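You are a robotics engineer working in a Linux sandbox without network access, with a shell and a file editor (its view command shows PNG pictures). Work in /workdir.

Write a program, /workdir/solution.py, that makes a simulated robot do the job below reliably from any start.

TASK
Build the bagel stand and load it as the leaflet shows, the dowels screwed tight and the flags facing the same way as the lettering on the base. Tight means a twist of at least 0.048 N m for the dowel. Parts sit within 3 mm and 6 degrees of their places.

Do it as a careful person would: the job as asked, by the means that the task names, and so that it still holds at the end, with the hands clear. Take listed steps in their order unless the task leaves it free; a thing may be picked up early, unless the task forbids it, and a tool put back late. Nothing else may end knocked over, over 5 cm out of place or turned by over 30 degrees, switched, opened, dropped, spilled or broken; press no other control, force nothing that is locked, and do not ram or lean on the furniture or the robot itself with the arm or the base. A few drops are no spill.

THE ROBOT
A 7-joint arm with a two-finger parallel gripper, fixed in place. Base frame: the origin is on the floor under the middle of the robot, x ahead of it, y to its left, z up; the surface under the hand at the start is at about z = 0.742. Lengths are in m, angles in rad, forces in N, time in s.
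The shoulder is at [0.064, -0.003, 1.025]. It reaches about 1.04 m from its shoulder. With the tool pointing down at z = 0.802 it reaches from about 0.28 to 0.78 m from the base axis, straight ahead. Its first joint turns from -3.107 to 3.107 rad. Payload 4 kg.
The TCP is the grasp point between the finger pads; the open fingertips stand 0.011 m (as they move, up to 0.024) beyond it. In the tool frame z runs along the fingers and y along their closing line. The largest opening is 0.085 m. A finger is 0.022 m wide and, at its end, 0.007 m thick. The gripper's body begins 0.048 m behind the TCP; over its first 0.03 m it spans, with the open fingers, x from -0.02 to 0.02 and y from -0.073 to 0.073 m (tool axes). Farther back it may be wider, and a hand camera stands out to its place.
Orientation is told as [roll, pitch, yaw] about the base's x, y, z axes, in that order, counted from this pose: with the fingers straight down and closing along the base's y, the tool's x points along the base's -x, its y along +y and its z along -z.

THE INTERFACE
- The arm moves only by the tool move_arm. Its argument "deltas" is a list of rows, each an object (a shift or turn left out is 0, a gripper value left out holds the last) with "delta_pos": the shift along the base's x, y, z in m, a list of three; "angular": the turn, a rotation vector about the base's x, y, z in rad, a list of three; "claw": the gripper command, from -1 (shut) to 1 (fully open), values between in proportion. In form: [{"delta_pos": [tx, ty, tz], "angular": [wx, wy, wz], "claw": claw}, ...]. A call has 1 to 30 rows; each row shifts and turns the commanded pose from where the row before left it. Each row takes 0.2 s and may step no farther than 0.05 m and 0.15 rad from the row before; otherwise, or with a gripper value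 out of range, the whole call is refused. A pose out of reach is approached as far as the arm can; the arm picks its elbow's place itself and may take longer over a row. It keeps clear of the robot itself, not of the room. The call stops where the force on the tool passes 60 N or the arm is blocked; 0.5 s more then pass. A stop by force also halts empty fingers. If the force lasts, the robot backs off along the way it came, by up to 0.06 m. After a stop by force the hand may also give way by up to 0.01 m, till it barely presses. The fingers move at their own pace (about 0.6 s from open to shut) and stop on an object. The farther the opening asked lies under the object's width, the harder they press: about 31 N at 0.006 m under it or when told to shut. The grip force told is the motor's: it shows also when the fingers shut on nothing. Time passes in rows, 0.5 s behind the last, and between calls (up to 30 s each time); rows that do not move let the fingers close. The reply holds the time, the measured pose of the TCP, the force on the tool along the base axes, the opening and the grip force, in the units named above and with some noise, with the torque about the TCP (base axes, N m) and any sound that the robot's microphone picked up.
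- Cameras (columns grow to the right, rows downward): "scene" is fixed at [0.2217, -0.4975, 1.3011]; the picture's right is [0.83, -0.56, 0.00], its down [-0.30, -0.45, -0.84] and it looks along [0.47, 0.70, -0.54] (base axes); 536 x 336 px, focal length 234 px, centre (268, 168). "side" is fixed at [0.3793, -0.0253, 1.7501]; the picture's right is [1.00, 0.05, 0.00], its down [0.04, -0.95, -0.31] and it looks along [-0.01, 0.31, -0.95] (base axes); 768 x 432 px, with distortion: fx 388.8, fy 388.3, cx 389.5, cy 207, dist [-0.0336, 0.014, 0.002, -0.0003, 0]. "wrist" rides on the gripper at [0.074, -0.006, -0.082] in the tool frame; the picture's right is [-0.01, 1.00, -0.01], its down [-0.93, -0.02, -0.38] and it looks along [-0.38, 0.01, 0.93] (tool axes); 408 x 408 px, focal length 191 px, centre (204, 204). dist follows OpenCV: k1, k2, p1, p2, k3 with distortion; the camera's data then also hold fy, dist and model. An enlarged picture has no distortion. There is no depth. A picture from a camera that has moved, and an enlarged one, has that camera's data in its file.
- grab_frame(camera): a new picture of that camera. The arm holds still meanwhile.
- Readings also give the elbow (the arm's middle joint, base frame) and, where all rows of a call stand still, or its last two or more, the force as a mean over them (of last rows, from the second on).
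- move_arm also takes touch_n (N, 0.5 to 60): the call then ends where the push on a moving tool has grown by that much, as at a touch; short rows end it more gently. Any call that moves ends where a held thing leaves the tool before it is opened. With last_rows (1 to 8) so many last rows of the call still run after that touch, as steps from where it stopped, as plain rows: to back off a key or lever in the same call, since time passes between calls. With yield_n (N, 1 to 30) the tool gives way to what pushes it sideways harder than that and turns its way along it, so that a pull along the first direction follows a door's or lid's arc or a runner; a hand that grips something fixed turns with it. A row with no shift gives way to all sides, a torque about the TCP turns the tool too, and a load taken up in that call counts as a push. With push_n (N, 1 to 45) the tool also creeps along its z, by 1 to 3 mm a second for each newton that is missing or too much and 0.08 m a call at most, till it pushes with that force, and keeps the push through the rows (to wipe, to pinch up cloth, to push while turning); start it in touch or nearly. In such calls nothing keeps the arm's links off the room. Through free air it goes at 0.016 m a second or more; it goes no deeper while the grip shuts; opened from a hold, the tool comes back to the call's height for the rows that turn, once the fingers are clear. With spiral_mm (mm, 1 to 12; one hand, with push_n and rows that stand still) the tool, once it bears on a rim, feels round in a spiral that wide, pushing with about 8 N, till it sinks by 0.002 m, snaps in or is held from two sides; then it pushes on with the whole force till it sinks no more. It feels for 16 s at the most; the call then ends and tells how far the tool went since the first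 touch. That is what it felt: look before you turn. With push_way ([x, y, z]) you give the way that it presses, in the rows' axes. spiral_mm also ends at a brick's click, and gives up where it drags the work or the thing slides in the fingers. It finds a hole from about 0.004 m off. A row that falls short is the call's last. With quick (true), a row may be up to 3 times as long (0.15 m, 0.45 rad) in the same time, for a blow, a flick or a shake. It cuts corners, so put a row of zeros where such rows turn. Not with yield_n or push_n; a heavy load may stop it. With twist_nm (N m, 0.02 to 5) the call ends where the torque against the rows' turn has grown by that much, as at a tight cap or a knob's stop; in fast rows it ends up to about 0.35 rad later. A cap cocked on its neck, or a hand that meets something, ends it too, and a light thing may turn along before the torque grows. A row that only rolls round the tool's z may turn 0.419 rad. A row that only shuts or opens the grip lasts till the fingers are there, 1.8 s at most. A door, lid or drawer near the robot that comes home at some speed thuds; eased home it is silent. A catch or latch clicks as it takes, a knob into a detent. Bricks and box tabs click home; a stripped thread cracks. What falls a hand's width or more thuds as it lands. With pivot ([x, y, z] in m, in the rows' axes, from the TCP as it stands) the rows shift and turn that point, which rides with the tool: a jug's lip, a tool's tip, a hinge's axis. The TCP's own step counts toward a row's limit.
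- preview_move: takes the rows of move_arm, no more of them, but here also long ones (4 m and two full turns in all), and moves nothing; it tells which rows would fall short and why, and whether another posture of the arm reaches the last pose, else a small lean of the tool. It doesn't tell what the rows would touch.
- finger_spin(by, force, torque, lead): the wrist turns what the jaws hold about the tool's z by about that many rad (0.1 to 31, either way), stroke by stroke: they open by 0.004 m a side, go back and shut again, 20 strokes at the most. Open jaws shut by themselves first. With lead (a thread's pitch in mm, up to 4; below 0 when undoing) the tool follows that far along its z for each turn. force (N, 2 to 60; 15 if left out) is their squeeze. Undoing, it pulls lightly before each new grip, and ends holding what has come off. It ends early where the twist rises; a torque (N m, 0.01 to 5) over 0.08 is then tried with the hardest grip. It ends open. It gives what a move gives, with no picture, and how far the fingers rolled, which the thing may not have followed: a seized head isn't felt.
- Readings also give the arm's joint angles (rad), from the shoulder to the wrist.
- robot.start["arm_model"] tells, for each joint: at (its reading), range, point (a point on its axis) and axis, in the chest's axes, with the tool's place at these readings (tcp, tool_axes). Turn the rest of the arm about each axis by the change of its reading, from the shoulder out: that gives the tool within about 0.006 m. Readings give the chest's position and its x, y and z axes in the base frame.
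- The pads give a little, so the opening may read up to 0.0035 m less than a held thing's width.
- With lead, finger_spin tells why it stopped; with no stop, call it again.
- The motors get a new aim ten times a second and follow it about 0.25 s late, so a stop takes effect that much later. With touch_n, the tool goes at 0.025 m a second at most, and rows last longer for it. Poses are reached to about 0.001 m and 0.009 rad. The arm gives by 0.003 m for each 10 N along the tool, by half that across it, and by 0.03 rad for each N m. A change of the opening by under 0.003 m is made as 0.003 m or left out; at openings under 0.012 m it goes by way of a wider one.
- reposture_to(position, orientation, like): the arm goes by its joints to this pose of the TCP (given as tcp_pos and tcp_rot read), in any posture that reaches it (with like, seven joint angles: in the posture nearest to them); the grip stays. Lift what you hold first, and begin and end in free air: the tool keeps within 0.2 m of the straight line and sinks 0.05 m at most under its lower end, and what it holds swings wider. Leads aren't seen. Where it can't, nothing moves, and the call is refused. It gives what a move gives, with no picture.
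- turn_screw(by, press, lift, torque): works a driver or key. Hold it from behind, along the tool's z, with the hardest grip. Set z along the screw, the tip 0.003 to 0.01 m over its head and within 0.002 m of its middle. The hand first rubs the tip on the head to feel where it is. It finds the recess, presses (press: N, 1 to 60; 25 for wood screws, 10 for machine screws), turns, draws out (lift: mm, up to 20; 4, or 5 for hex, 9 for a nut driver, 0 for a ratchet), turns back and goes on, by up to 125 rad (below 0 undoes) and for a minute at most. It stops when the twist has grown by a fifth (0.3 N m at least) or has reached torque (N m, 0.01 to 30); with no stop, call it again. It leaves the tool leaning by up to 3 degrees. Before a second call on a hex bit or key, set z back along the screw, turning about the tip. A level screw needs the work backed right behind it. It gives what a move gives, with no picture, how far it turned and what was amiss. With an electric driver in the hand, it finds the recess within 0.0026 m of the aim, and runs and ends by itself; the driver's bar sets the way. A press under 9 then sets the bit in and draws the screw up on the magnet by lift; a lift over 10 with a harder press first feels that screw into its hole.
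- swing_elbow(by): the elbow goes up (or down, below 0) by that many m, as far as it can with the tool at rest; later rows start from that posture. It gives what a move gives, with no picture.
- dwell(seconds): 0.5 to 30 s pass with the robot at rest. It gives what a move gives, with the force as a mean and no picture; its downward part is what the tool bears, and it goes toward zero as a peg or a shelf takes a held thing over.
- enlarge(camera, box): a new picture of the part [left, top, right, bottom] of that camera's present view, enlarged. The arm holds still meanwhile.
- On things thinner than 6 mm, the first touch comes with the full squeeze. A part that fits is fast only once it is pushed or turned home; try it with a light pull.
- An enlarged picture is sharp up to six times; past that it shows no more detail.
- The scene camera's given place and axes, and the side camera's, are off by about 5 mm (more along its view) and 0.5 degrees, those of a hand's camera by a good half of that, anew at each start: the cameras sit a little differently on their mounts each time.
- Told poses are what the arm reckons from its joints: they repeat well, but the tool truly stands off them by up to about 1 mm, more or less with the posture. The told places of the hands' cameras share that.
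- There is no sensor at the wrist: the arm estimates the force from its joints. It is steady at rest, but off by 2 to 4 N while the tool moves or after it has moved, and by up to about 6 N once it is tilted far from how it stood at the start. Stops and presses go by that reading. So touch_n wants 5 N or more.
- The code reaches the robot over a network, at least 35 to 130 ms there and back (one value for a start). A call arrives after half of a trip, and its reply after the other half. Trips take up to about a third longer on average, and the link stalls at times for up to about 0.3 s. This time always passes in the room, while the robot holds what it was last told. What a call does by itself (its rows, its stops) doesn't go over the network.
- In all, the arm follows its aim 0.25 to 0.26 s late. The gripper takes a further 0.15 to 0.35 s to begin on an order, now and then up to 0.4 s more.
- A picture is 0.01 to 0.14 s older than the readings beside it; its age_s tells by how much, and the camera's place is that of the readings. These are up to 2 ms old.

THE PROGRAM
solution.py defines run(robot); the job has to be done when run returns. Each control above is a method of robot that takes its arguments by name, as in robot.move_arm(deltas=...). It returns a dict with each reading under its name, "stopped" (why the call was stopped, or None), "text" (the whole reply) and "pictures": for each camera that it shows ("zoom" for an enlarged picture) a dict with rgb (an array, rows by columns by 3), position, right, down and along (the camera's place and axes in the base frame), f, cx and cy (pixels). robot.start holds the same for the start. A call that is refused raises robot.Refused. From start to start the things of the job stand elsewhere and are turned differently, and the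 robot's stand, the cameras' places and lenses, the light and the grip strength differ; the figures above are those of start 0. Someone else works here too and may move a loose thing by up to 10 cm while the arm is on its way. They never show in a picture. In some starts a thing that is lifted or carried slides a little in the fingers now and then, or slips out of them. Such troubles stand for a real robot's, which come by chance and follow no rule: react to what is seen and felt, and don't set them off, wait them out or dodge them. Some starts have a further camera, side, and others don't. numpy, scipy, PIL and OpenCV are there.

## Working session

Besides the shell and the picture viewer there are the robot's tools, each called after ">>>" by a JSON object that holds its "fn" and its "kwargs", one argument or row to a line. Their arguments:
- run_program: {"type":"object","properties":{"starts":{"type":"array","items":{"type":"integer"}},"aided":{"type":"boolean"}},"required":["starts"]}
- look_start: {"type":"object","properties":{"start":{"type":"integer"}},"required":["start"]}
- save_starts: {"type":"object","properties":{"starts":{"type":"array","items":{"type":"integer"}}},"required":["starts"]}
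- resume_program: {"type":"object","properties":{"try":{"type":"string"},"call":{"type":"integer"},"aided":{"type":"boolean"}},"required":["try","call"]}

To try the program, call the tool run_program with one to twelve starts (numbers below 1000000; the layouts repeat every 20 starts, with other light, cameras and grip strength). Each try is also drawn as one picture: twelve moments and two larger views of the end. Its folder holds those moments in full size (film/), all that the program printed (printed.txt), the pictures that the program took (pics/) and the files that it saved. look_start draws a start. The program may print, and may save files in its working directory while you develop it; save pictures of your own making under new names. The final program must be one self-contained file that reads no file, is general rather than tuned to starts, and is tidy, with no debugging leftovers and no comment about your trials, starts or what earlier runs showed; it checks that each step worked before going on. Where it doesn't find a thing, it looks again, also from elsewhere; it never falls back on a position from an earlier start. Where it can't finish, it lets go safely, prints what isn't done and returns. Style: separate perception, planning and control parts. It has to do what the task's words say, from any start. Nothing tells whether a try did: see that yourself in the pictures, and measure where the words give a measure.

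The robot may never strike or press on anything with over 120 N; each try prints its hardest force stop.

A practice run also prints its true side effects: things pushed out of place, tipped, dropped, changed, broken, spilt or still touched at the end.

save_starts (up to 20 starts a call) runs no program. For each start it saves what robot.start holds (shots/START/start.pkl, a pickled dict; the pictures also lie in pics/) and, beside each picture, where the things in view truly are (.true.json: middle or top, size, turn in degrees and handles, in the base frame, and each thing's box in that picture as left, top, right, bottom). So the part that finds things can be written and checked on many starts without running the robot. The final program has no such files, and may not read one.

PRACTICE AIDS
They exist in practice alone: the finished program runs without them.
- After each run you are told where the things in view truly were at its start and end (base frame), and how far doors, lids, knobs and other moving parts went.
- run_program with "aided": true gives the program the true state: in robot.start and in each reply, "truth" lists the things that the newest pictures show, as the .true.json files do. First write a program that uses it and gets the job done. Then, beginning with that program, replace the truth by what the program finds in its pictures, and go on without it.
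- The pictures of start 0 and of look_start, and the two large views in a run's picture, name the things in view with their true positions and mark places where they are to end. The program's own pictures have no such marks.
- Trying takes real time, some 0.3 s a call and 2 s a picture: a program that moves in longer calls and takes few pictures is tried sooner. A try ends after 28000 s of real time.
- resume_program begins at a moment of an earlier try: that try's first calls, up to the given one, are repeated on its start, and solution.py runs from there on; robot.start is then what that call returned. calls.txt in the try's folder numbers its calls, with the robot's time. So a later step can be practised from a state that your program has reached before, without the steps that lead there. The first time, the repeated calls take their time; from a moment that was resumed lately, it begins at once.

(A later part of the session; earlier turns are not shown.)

>>> {"fn": "run_program", "kwargs": {
  "starts": [1096,1114,1032,1026,1057,1007,1063,1045]
}}

```text
start 1096: the program ran to its end; ended at 1791 s after 766 calls; force stops 0; side effects: none; picture: runs/064_start1096/film.png
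truly, at the start (base frame, m): collar middle [0.203, 0.468, 0.747], turned 13.0 degrees; plain mini bagel middle [0.502, 0.572, 0.75], turned -3.0 degrees; plain mini bagel middle [0.046, 0.6, 0.75], turned -172.0 degrees; plain mini bagel middle [0.117, 0.546, 0.75], turned 23.0 degrees; plain flag middle [0.663, 0.374, 0.764], turned -29.0 degrees; collar middle [0.11, 0.692, 0.747], turned -109.0 degrees; cocoa mini bagel middle [0.221, 0.625, 0.75], turned 133.0 degrees; cocoa mini bagel middle [0.291, 0.37, 0.75], turned -130.0 degrees; cocoa flag middle [0.644, 0.492, 0.764], turned -45.0 degrees; collar middle [0.581, 0.286, 0.747], turned -125.0 degrees; green tea mini bagel middle [0.562, 0.424, 0.75], turned 129.0 degrees; green tea mini bagel middle [0.489, 0.209, 0.75], turned 24.0 degrees; green tea mini bagel middle [0.51, 0.328, 0.75], turned 83.0 degrees; green tea flag middle [0.389, 0.395, 0.764], turned 47.0 degrees; dowel middle [0.257, 0.802, 0.815], turned -155.0 degrees; dowel middle [0.272, 0.761, 0.815], turned -155.0 degrees
truly, at the end (base frame, m): collar middle [0.308, 0.589, 0.775], turned -41.0 degrees; plain mini bagel middle [0.308, 0.589, 0.837], turned 2.0 degrees; plain mini bagel middle [0.31, 0.589, 0.816], turned 118.0 degrees; plain mini bagel middle [0.308, 0.589, 0.794], turned -33.0 degrees; plain flag middle [0.308, 0.588, 0.904], turned 140.0 degrees; collar middle [0.44, 0.48, 0.775], turned -147.0 degrees; cocoa mini bagel middle [0.375, 0.535, 0.816], turned -162.0 degrees; cocoa mini bagel middle [0.375, 0.535, 0.794], turned 175.0 degrees; cocoa flag middle [0.374, 0.534, 0.904], turned -39.0 degrees; collar middle [0.374, 0.535, 0.775], turned -142.0 degrees; green tea mini bagel middle [0.44, 0.48, 0.837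], turned 149.0 degrees; green tea mini bagel middle [0.441, 0.48, 0.794], turned 104.0 degrees; green tea mini bagel middle [0.441, 0.48, 0.816], turned 87.0 degrees; green tea flag middle [0.441, 0.48, 0.904], turned 141.0 degrees; dowel middle [0.44, 0.48, 0.826], turned 122.0 degrees; dowel middle [0.374, 0.534, 0.826], turned 115.0 degrees
The stand is built and loaded.
done 17 cpu 122 [196] SETBACK grasp the part is no longer where it was; [628] STRAIGHTEN bagel 0.76; [647] take stopped in row 6: the held thing left th  ; [647] SETBACK take the part isn't in the hand

start 1114: the program ran to its end; ended at 1534 s after 656 calls; force stops 0; side effects: none; picture: runs/064_start1114/film.png
truly, at the start (base frame, m): collar middle [0.172, 0.578, 0.756], turned 109.0 degrees; plain mini bagel middle [0.357, 0.313, 0.76], turned -88.0 degrees; plain mini bagel middle [0.099, 0.599, 0.76], turned 11.0 degrees; plain mini bagel middle [0.181, 0.671, 0.76], turned 27.0 degrees; plain flag middle [0.529, 0.174, 0.773], turned 178.0 degrees; collar middle [0.412, 0.265, 0.756], turned -30.0 degrees; cocoa mini bagel middle [0.456, 0.537, 0.76], turned -127.0 degrees; cocoa mini bagel middle [0.644, 0.238, 0.76], turned -13.0 degrees; green tea flag middle [0.481, 0.297, 0.773], turned -114.0 degrees; collar middle [0.242, 0.359, 0.756], turned -119.0 degrees; green tea mini bagel middle [0.366, 0.635, 0.76], turned -98.0 degrees; green tea mini bagel middle [0.63, 0.457, 0.76], turned -42.0 degrees; green tea mini bagel middle [0.086, 0.454, 0.76], turned -105.0 degrees; cocoa flag middle [0.302, 0.409, 0.773], turned -18.0 degrees; dowel middle [0.271, 0.766, 0.823], turned -103.0 degrees; dowel middle [0.32, 0.759, 0.823], turned -103.0 degrees
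truly, at the end (base frame, m): collar middle [0.358, 0.482, 0.784], turned 32.0 degrees; plain mini bagel middle [0.299, 0.541, 0.802], turned -42.0 degrees; plain mini bagel middle [0.299, 0.54, 0.824], turned -49.0 degrees; plain mini bagel middle [0.3, 0.54, 0.845], turned -19.0 degrees; plain flag middle [0.299, 0.541, 0.909], turned -45.0 degrees; collar middle [0.299, 0.54, 0.784], turned 31.0 degrees; cocoa mini bagel middle [0.359, 0.482, 0.824], turned -138.0 degrees; cocoa mini bagel middle [0.358, 0.481, 0.802], turned 33.0 degrees; green tea flag middle [0.358, 0.482, 0.909], turned -45.0 degrees; collar middle [0.418, 0.422, 0.784], turned 166.0 degrees; green tea mini bagel middle [0.417, 0.424, 0.824], turned -142.0 degrees; green tea mini bagel middle [0.418, 0.424, 0.845], turned -25.0 degrees; green tea mini bagel middle [0.418, 0.423, 0.802], turned 164.0 degrees; cocoa flag middle [0.418, 0.423, 0.909], turned -45.0 degrees; dowel middle [0.299, 0.54, 0.834], turned 56.0 degrees; dowel middle [0.418, 0.423, 0.834], turned 73.0 degrees
The stand is built and loaded.
done 17 cpu 109 [382] SETBACK grasp the part is no longer where it was

start 1032: the program ran to its end; ended at 1607 s after 651 calls; force stops 0; side effects: none; picture: runs/064_start1032/film.png
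truly, at the start (base frame, m): collar middle [0.537, 0.178, 0.754], turned 81.0 degrees; plain mini bagel middle [0.663, 0.243, 0.758], turned 124.0 degrees; plain mini bagel middle [0.456, 0.529, 0.758], turned -119.0 degrees; plain mini bagel middle [0.293, 0.515, 0.758], turned 125.0 degrees; plain flag middle [0.708, 0.339, 0.772], turned 1.0 degrees; collar middle [0.284, 0.322, 0.754], turned -133.0 degrees; cocoa mini bagel middle [0.63, 0.112, 0.758], turned -61.0 degrees; cocoa mini bagel middle [0.4, 0.245, 0.758], turned -18.0 degrees; green tea flag middle [0.792, 0.236, 0.772], turned 135.0 degrees; collar middle [0.477, 0.108, 0.754], turned -86.0 degrees; green tea mini bagel middle [0.232, 0.577, 0.758], turned -163.0 degrees; green tea mini bagel middle [0.559, 0.048, 0.758], turned 116.0 degrees; green tea mini bagel middle [0.384, 0.693, 0.758], turned 157.0 degrees; cocoa flag middle [0.487, 0.457, 0.772], turned 141.0 degrees; dowel middle [0.281, 0.662, 0.825], turned -140.0 degrees; dowel middle [0.293, 0.616, 0.825], turned -127.0 degrees
truly, at the end (base frame, m): collar middle [0.516, 0.343, 0.784], turned 107.0 degrees; plain mini bagel middle [0.348, 0.403, 0.826], turned 120.0 degrees; plain mini bagel middle [0.348, 0.403, 0.849], turned -82.0 degrees; plain mini bagel middle [0.349, 0.404, 0.803], turned 75.0 degrees; plain flag middle [0.348, 0.404, 0.918], turned -20.0 degrees; collar middle [0.348, 0.404, 0.784], turned 147.0 degrees; cocoa mini bagel middle [0.432, 0.374, 0.826], turned -6.0 degrees; cocoa mini bagel middle [0.432, 0.374, 0.803], turned -39.0 degrees; green tea flag middle [0.433, 0.373, 0.918], turned 160.0 degrees; collar middle [0.432, 0.373, 0.784], turned -76.0 degrees; green tea mini bagel middle [0.517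, 0.343, 0.826], turned -169.0 degrees; green tea mini bagel middle [0.516, 0.343, 0.803], turned -145.0 degrees; green tea mini bagel middle [0.517, 0.342, 0.849], turned 137.0 degrees; cocoa flag middle [0.517, 0.342, 0.918], turned 162.0 degrees; dowel middle [0.516, 0.342, 0.837], turned 80.0 degrees; dowel middle [0.432, 0.373, 0.837], turned 97.0 degrees
The stand is built and loaded.
done 17 cpu 102

start 1026: the program ran to its end; ended at 1709 s after 701 calls; force stops 0; side effects: none; picture: runs/064_start1026/film.png
truly, at the start (base frame, m): collar middle [0.43, 0.585, 0.746], turned -32.0 degrees; plain mini bagel middle [0.573, 0.339, 0.749], turned -94.0 degrees; plain mini bagel middle [0.315, 0.305, 0.749], turned 136.0 degrees; plain mini bagel middle [0.464, 0.294, 0.749], turned -44.0 degrees; plain flag middle [0.498, 0.51, 0.764], turned -45.0 degrees; collar middle [0.159, 0.667, 0.746], turned 151.0 degrees; cocoa mini bagel middle [0.198, 0.393, 0.749], turned 121.0 degrees; cocoa mini bagel middle [0.145, 0.473, 0.749], turned -144.0 degrees; green tea flag middle [0.546, 0.254, 0.764], turned 75.0 degrees; collar middle [0.475, 0.161, 0.746], turned 140.0 degrees; green tea mini bagel middle [0.367, 0.172, 0.749], turned 18.0 degrees; green tea mini bagel middle [0.211, 0.567, 0.749], turned -21.0 degrees; green tea mini bagel middle [0.088, 0.424, 0.749], turned 143.0 degrees; cocoa flag middle [0.55, 0.458, 0.764], turned 85.0 degrees; dowel middle [0.293, 0.708, 0.819], turned -127.0 degrees; dowel middle [0.334, 0.678, 0.819], turned -127.0 degrees
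truly, at the end (base frame, m): collar middle [0.414, 0.384, 0.776], turned 32.0 degrees; plain mini bagel middle [0.281, 0.511, 0.844], turned 10.0 degrees; plain mini bagel middle [0.281, 0.512, 0.796], turned 98.0 degrees; plain mini bagel middle [0.282, 0.511, 0.82], turned -88.0 degrees; plain flag middle [0.281, 0.512, 0.915], turned -43.0 degrees; collar middle [0.347, 0.448, 0.776], turned 123.0 degrees; cocoa mini bagel middle [0.349, 0.448, 0.796], turned 47.0 degrees; cocoa mini bagel middle [0.348, 0.448, 0.82], turned 140.0 degrees; green tea flag middle [0.347, 0.448, 0.915], turned 137.0 degrees; collar middle [0.281, 0.512, 0.776], turned -145.0 degrees; green tea mini bagel middle [0.415, 0.384, 0.796], turned -26.0 degrees; green tea mini bagel middle [0.415, 0.384, 0.844], turned 54.0 degrees; green tea mini bagel middle [0.415, 0.384, 0.82], turned 41.0 degrees; cocoa flag middle [0.414, 0.384, 0.915], turned 137.0 degrees; dowel middle [0.415, 0.384, 0.832], turned -43.0 degrees; dowel middle [0.348, 0.448, 0.832], turned 17.0 degrees
The stand is built and loaded.
done 17 cpu 121 [308] SETBACK grasp the part is no longer where it was

start 1057: the program ran to its end; ended at 1641 s after 654 calls; force stops 0; side effects: none; picture: runs/064_start1057/film.png
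truly, at the start (base frame, m): collar middle [0.681, 0.215, 0.756], turned 179.0 degrees; plain mini bagel middle [0.269, 0.333, 0.759], turned 146.0 degrees; plain mini bagel middle [0.169, 0.481, 0.759], turned -141.0 degrees; plain mini bagel middle [0.45, 0.193, 0.759], turned -35.0 degrees; plain flag middle [0.828, 0.356, 0.773], turned -79.0 degrees; collar middle [0.468, 0.493, 0.756], turned 166.0 degrees; cocoa mini bagel middle [0.621, 0.266, 0.759], turned -17.0 degrees; cocoa mini bagel middle [0.331, 0.231, 0.759], turned -129.0 degrees; green tea flag middle [0.6, 0.373, 0.773], turned 107.0 degrees; collar middle [0.225, 0.57, 0.756], turned -31.0 degrees; green tea mini bagel middle [0.556, 0.04, 0.759], turned 97.0 degrees; green tea mini bagel middle [0.604, 0.137, 0.759], turned 103.0 degrees; green tea mini bagel middle [0.247, 0.479, 0.759], turned 72.0 degrees; cocoa flag middle [0.776, 0.303, 0.773], turned 78.0 degrees; dowel middle [0.31, 0.645, 0.824], turned -120.0 degrees; dowel middle [0.35, 0.622, 0.824], turned -118.0 degrees
truly, at the end (base frame, m): collar middle [0.51, 0.298, 0.784], turned -131.0 degrees; plain mini bagel middle [0.381, 0.411, 0.803], turned 77.0 degrees; plain mini bagel middle [0.382, 0.411, 0.847], turned 161.0 degrees; plain mini bagel middle [0.381, 0.412, 0.825], turned -61.0 degrees; plain flag middle [0.382, 0.412, 0.914], turned -41.0 degrees; collar middle [0.447, 0.354, 0.784], turned 64.0 degrees; cocoa mini bagel middle [0.447, 0.354, 0.825], turned -42.0 degrees; cocoa mini bagel middle [0.447, 0.354, 0.803], turned -51.0 degrees; green tea flag middle [0.447, 0.354, 0.914], turned 138.0 degrees; collar middle [0.381, 0.411, 0.784], turned -72.0 degrees; green tea mini bagel middle [0.512,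 0.298, 0.803], turned 174.0 degrees; green tea mini bagel middle [0.51, 0.299, 0.847], turned 149.0 degrees; green tea mini bagel middle [0.512, 0.298, 0.825], turned 76.0 degrees; cocoa flag middle [0.512, 0.297, 0.914], turned 139.0 degrees; dowel middle [0.511, 0.297, 0.836], turned 135.0 degrees; dowel middle [0.446, 0.354, 0.836], turned 169.0 degrees
The stand is built and loaded.
done 17 cpu 107

start 1007: the program ran to its end; ended at 1675 s after 710 calls; force stops 0; side effects: none; picture: runs/064_start1007/film.png
truly, at the start (base frame, m): collar middle [0.131, 0.455, 0.744], turned -138.0 degrees; plain mini bagel middle [0.222, 0.58, 0.748], turned 123.0 degrees; plain mini bagel middle [0.082, 0.598, 0.748], turned -172.0 degrees; plain mini bagel middle [0.035, 0.533, 0.748], turned -16.0 degrees; plain flag middle [0.497, 0.496, 0.761], turned 129.0 degrees; collar middle [0.648, 0.227, 0.744], turned 121.0 degrees; cocoa mini bagel middle [0.443, 0.214, 0.748], turned 130.0 degrees; cocoa mini bagel middle [0.739, 0.333, 0.748], turned -174.0 degrees; cocoa flag middle [0.568, 0.404, 0.761], turned 71.0 degrees; collar middle [0.433, 0.483, 0.744], turned -69.0 degrees; green tea mini bagel middle [0.553, 0.135, 0.748], turned 3.0 degrees; green tea mini bagel middle [0.503, 0.072, 0.748], turned 38.0 degrees; green tea mini bagel middle [0.256, 0.4, 0.748], turned -162.0 degrees; green tea flag middle [0.342, 0.188, 0.761], turned -87.0 degrees; dowel middle [0.23, 0.697, 0.811], turned -144.0 degrees; dowel middle [0.257, 0.663, 0.811], turned -144.0 degrees
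truly, at the end (base frame, m): collar middle [0.313, 0.471, 0.772], turned 150.0 degrees; plain mini bagel middle [0.314, 0.471, 0.834], turned 94.0 degrees; plain mini bagel middle [0.313, 0.471, 0.812], turned 126.0 degrees; plain mini bagel middle [0.313, 0.471, 0.791], turned -74.0 degrees; plain flag middle [0.313, 0.471, 0.9], turned 136.0 degrees; collar middle [0.436, 0.354, 0.772], turned 152.0 degrees; cocoa mini bagel middle [0.375, 0.413, 0.791], turned 99.0 degrees; cocoa mini bagel middle [0.375, 0.413, 0.812], turned -159.0 degrees; cocoa flag middle [0.374, 0.413, 0.9], turned 135.0 degrees; collar middle [0.375, 0.413, 0.772], turned -55.0 degrees; green tea mini bagel middle [0.437, 0.354, 0.834], turned -3.0 degrees; green tea mini bagel middle [0.436, 0.354, 0.812], turned 141.0 degrees; green tea mini bagel middle [0.435, 0.354, 0.791], turned -119.0 degrees; green tea flag middle [0.435, 0.355, 0.9], turned -44.0 degrees; dowel middle [0.435, 0.354, 0.823], turned -176.0 degrees; dowel middle [0.374, 0.412, 0.823], turned -157.0 degrees
The stand is built and loaded.
done 17 cpu 113 [326] STRAIGHTEN bagel 0.70; [509] SETBACK grasp the part is no longer where it was

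start 1063: the program ran to its end; ended at 1639 s after 664 calls; force stops 0; side effects: none; picture: runs/064_start1063/film.png
truly, at the start (base frame, m): collar middle [0.683, 0.342, 0.739], turned -19.0 degrees; plain mini bagel middle [0.468, 0.236, 0.742], turned -167.0 degrees; plain mini bagel middle [0.303, 0.37, 0.742], turned -121.0 degrees; plain mini bagel middle [0.214, 0.479, 0.742], turned 19.0 degrees; plain flag middle [0.545, 0.596, 0.756], turned -96.0 degrees; collar middle [0.447, 0.622, 0.739], turned 12.0 degrees; cocoa mini bagel middle [0.159, 0.569, 0.742], turned -71.0 degrees; cocoa mini bagel middle [0.823, 0.405, 0.742], turned 69.0 degrees; green tea flag middle [0.603, 0.329, 0.756], turned 1.0 degrees; collar middle [0.405, 0.281, 0.739], turned -72.0 degrees; green tea mini bagel middle [0.603, 0.481, 0.742], turned -102.0 degrees; green tea mini bagel middle [0.077, 0.53, 0.742], turned -44.0 degrees; green tea mini bagel middle [0.645, 0.212, 0.742], turned -90.0 degrees; cocoa flag middle [0.79, 0.468, 0.756], turned 123.0 degrees; dowel middle [0.251, 0.646, 0.806], turned -113.0 degrees; dowel middle [0.294, 0.628, 0.806], turned -113.0 degrees
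truly, at the end (base frame, m): collar middle [0.421, 0.439, 0.767], turned -83.0 degrees; plain mini bagel middle [0.366, 0.504, 0.807], turned -127.0 degrees; plain mini bagel middle [0.366, 0.503, 0.785], turned 174.0 degrees; plain mini bagel middle [0.366, 0.503, 0.829], turned -62.0 degrees; plain flag middle [0.366, 0.503, 0.894], turned -49.0 degrees; collar middle [0.476, 0.375, 0.767], turned 23.0 degrees; cocoa mini bagel middle [0.42, 0.44, 0.785], turned -136.0 degrees; cocoa mini bagel middle [0.421, 0.439, 0.807], turned 46.0 degrees; green tea flag middle [0.421, 0.439, 0.894], turned -50.0 degrees; collar middle [0.366, 0.503, 0.767], turned -15.0 degrees; green tea mini bagel middle [0.477, 0.376, 0.829], turned -123.0 degrees; green tea mini bagel middle [0.476, 0.376, 0.785], turned -94.0 degrees; green tea mini bagel middle [0.476, 0.376, 0.807], turned -52.0 degrees; cocoa flag middle [0.477, 0.376, 0.894], turned 131.0 degrees; dowel middle [0.476, 0.375, 0.817], turned 87.0 degrees; dowel middle [0.421, 0.439, 0.817], turned 116.0 degrees
The stand is built and loaded.
done 17 cpu 112 [370] SETBACK grasp the part is no longer where it was

start 1045: the program ran to its end; ended at 1635 s after 698 calls; force stops 0; side effects: none; picture: runs/064_start1045/film.png
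truly, at the start (base frame, m): collar middle [0.45, 0.659, 0.757], turned -4.0 degrees; plain mini bagel middle [0.518, 0.48, 0.76], turned -102.0 degrees; plain mini bagel middle [0.255, 0.386, 0.76], turned -125.0 degrees; plain mini bagel middle [0.619, 0.374, 0.76], turned -13.0 degrees; plain flag middle [0.741, 0.229, 0.774], turned -1.0 degrees; collar middle [0.338, 0.273, 0.757], turned -39.0 degrees; cocoa mini bagel middle [0.514, 0.119, 0.76], turned 165.0 degrees; cocoa mini bagel middle [0.649, 0.214, 0.76], turned -67.0 degrees; green tea flag middle [0.83, 0.223, 0.774], turned -31.0 degrees; collar middle [0.489, 0.196, 0.757], turned 122.0 degrees; green tea mini bagel middle [0.681, 0.044, 0.76], turned 117.0 degrees; green tea mini bagel middle [0.752, 0.164, 0.76], turned -172.0 degrees; green tea mini bagel middle [0.344, 0.415, 0.76], turned -108.0 degrees; cocoa flag middle [0.705, 0.299, 0.774], turned 99.0 degrees; dowel middle [0.343, 0.614, 0.825], turned -116.0 degrees; dowel middle [0.39, 0.59, 0.825], turned -116.0 degrees
truly, at the end (base frame, m): collar middle [0.582, 0.279, 0.786], turned -28.0 degrees; plain mini bagel middle [0.457, 0.393, 0.826], turned -41.0 degrees; plain mini bagel middle [0.457, 0.393, 0.804], turned 163.0 degrees; plain mini bagel middle [0.456, 0.392, 0.848], turned -23.0 degrees; plain flag middle [0.456, 0.393, 0.914], turned -43.0 degrees; collar middle [0.456, 0.393, 0.786], turned -102.0 degrees; cocoa mini bagel middle [0.519, 0.336, 0.804], turned -117.0 degrees; cocoa mini bagel middle [0.52, 0.336, 0.826], turned -127.0 degrees; green tea flag middle [0.52, 0.335, 0.914], turned -42.0 degrees; collar middle [0.519, 0.336, 0.786], turned -177.0 degrees; green tea mini bagel middle [0.582,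 0.279, 0.826], turned 178.0 degrees; green tea mini bagel middle [0.582, 0.279, 0.848], turned -171.0 degrees; green tea mini bagel middle [0.583, 0.278, 0.804], turned -91.0 degrees; cocoa flag middle [0.583, 0.278, 0.914], turned 138.0 degrees; dowel middle [0.456, 0.393, 0.836], turned 62.0 degrees; dowel middle [0.519, 0.335, 0.836], turned 56.0 degrees
The stand is built and loaded.
done 17 cpu 115 [173] SETBACK grasp the part is no longer where it was; [579] STRAIGHTEN bagel 0.80
```

```bash
cd /workdir && cp -r src old/src_ctx9b && cat src/[1-4]_*.py > solution.py && wc -l solution.py && python3 -c "import solution" && awk 'length>100' solution.py | wc -l; grep -n "print(\|open(\|pickle\|truth\|TODO\|trial\b" solution.py; grep -n "#" solution.py | cut -c1-150; sed -n 712,812p src/2_perception.py
```

```text
2616 solution.py
0
1759:            trial = laid(spots[0], 0, lean).pose @ grip.hand
1760:            if abs(lean) > 1 or self.gaps(trial, grip.width, [table])[0] < 0.0005:
2606:            print("The stand is built and loaded.")
2609:            print(f"Stopped because {setback}. Not done: {left or 'the whole stand'}.")
21:# ======================================================================== geometry
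130:# ---- The kit, at its nominal size. Each part's z runs up its axis as it sits in the stand.
304:# ---- The hand, in the tool frame. The camera stands out toward +x.
341:# ====================================================================== perception
343:# Colour classes: least and most hue (degrees), least saturation, least and most value.
348:# Over this level a picture is burnt out, and there these colours fade to a pale, pure yellow.
354:# How much of a thing's outline, and of its colour, a good picture shows.
441:        capped = np.minimum(self.rgb, np.float32(1 / self.cast.max()))  # keeps glare neutral
484:# ---- Fitting a shape's outline to the edges in pictures.
691:# ---- Finding things without a guess.
918:# ---- Finding parts that have fallen, and may lie any way up.
939:    if part.kind == "flag":  # fill in its letters
1083:# ---- Reading the leaflet's "from above" panel. The page is measured in widths of that panel.
1151:# ======================================================================== planning
1159:MOST_AZIMUTH = 1.65  # farther to the left, the arm meets the robot's own mast
1161:# Costs of letting a ring slide the last way down its post; a bagel has the play to land askew.
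1163:# The hand's roll and lean.
1165:# Tilts from which a part that is let go on the table comes upright or, at worst, stands on edge.
1315:# ---- Ways to hold a part.
1456:    if seated.kind == "dowel" and hand[2, 0] > 0.5:  # the camera looks down past its top
1470:# ---- The arm and its paths.
1485:        self.failed = []  # poses that the arm was sent to and didn't get to
1902:# ========================================================================= control
1908:# Misfits, in tolerances: those that get a part straightened at each look, and the most that
1909:# measuring errors can explain.
1911:# How far a part is aimed off, ahead and sideways, at each try to get it into place.
1914:# How far past its entry a part is lowered by feel, and how far it must get to count as entered.
1919:# Bearings from that of the base, and distances from the shoulder.
1921:# The hand's roll, lean and height over the base.
2304:        self.taken = None  # the part in the hand, where it was before
2465:        if sunk < 0:  # it touched early, so it has slid down in the fingers
2523:        self.under_way = None  # the step whose part was taken last, till it is found in place

def underside_score(bagel, view):
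    """Over 0 where the side that is taken for a bagel's top shows the underside's pale patch."""
    facing = unit(view.eye - bagel.position) @ bagel.pose[:3, 2]
    radius, _, top = bagel.shape.solids[0].half
    circles = [apply(bagel.pose, circle(k * radius, np.sign(facing) * top)) for k in (0.57, 0.74)]
    inner, outer = sample(view.rgb, view.project(np.array(circles))).mean(axis=2) + 0.02
    return facing ** 3 * (np.median(np.log(inner / outer)) - 0.13)


def right_way_round(part, views):
    """The part with its top at the true end, which the outline of a round part leaves open."""
    if part.kind == "flag":
        return part
    if part.kind == "bagel":
        reversed_ends = sum(underside_score(part, view) for view in views) > 0
    else:
        reversed_ends = tilt_of(part.pose) > dict(collar=np.pi / 2, dowel=2.9)[part.kind]
    part = part.overturned() if reversed_ends else part
    return part.spun(bearing(part.pose[2]) - np.pi / 2)


def levelled(part, levels):
    """The part exactly as it can rest on one of the levels, where it is seen nearly so."""
    hinge = unit(np.cross(UP, part.pose[:3, 2]))
    for tilt, level in itertools.product((0, FALLEN_TILT[part.kind]), levels):
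        rest = part.resting(np.append(part.middle[:2], level),
                            turn((tilt - tilt_of(part.pose)) * hinge) @ part.pose[:3, :3])
        if np.abs(rest.points - part.points).max() < 0.004:
            return rest
    return part


# ---- Reading the leaflet's "from above" panel. The page is measured in widths of that panel.

PANEL_HEIGHT, PAGE_SIZE, PAGE_MIDDLE = 0.345, np.array([2.37, 1.72]), np.array([-0.56, 0.75])
PANEL_FOOT, PAGE_LEAN = 0.0167, 0.51


@dataclass
class Leaflet:
    """The colours of the bagels and flags on the posts from left to right, and the board."""
    bagels: tuple
    flags: tuple
    board: Thing
    match: float


def dark_quadrangles(view):
    """Corners of the dark four-sided patches that lie wholly in a view."""
    _, saturation, value = view.hsv
    dark = (value * (1 - saturation) < 0.4).astype(np.uint8)
    dark = cv2.morphologyEx(dark, cv2.MORPH_OPEN, np.ones((3, 3)))
    for contour in cv2.findContours(dark, cv2.RETR_LIST, cv2.CHAIN_APPROX_NONE)[0]:
        rough = cv2.approxPolyDP(contour, 0.025 * cv2.arcLength(contour, True), True)[:, 0]
        pixels = contour[:, 0].astype(np.float32)
        cut_off = sample(view.free, pixels).min() < 1
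        if len(rough) != 4 or cv2.contourArea(contour) < 1200 or cut_off:
            continue
        sides = []
        for a, b in zip(rough, np.roll(rough, -1, axis=0)):
            along = (pixels - a) @ unit(b - a) / norm(b - a)
            off = norm(pixels - a - np.outer(along, b - a), axis=1)
            on_side = np.vstack([pixels[(np.abs(along - 0.5) < 0.4) & (off < 5)], a, b])
            dx, dy, x, y = cv2.fitLine(on_side, cv2.DIST_HUBER, 0, 0.01, 0.01)[:, 0]
            sides.append(np.cross([x, y, 1], [dx, dy, 0]))
        crossings = np.cross(np.roll(sides, 1, axis=0), sides)
        yield crossings[:, :2] / crossings[:, 2:]


def colour_order(view, page, radius, colours):
    """Which colour each of the panel's three discs has at a radius, and how clearly so."""
    ring = circle(radius, 0)
    ring = ring[np.abs(ring[:, 1]) > 0.4 * radius]
    discs = [cv2.perspectiveTransform((ring[None, :, :2] + [x, PANEL_HEIGHT / 2]), page)[0]
             for x in (-1 / 3, 0, 1 / 3)]
    return max((np.mean([sample(view.mask(colour), disc) for colour, disc in zip(order, discs)]),
                order) for order in itertools.permutations(colours))


def read_leaflets(view, table):
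    """The view's panels with three loaded posts, each on a board that stands on the table."""
    panel = np.array([[-0.5, 0, 0], [0.5, 0, 0], [0.5, PANEL_HEIGHT, 0], [-0.5, PANEL_HEIGHT, 0]])
    for quadrangle, first in itertools.product(dark_quadrangles(view), range(4)):
        pixels = np.roll(quadrangle, first, axis=0)
        left, right = view.on_level(pixels[:2], table + PANEL_FOOT)
        width = norm(right - left)
        pose = pose_of((left + right) / 2,
                       turn(bearing(right - left) * UP) @ turn([np.pi / 2 - PAGE_LEAN, 0, 0]))
        miss = np.abs(view.project(apply(pose, panel * width)) - pixels).max()
        if not 0.1 < width < 0.3 or miss > 0.12 * norm(pixels[1] - pixels[0]):
            continue
        page = cv2.getPerspectiveTransform(np.float32(panel[:, :2]), np.float32(pixels))
        bagel_match, bagels = colour_order(view, page, 0.075, KIT_COLOURS["bagel"])
        flag_match, flags = colour_order(view, page, 0.022, KIT_COLOURS["flag"])
        board = Thing("board", "white", board_shape(*PAGE_SIZE * width),
                      pose @ pose_of([*PAGE_MIDDLE * width, 0]))
        if min(bagel_match, flag_match) > FAIR_MATCH:
            yield Leaflet(bagels, flags, board, bagel_match + flag_match - miss / 20)
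```

```bash
cd /workdir && sed -i 's/\btrial\b/lowered/' src/3_planning.py && cat src/[1-4]_*.py > solution.py && grep -n "lowered" solution.py && python3 dev/lint.py && awk 'length>100' solution.py | wc -l && md5sum solution.py; rm -rf __pycache__; df -h /workdir | tail -1
```

```text
1759:            lowered = laid(spots[0], 0, lean).pose @ grip.hand
1760:            if abs(lean) > 1 or self.gaps(lowered, grip.width, [table])[0] < 0.0005:
1914:# How far past its entry a part is lowered by feel, and how far it must get to count as entered.
unused top ['run']
long [('tumbled_candidates', 36), ('resting_place', 33), ('drag', 33)]
0
2718f9ad923d4905d5c7cd86633d6934  solution.py
/dev/vda        252G   12G   70G  14% /
```

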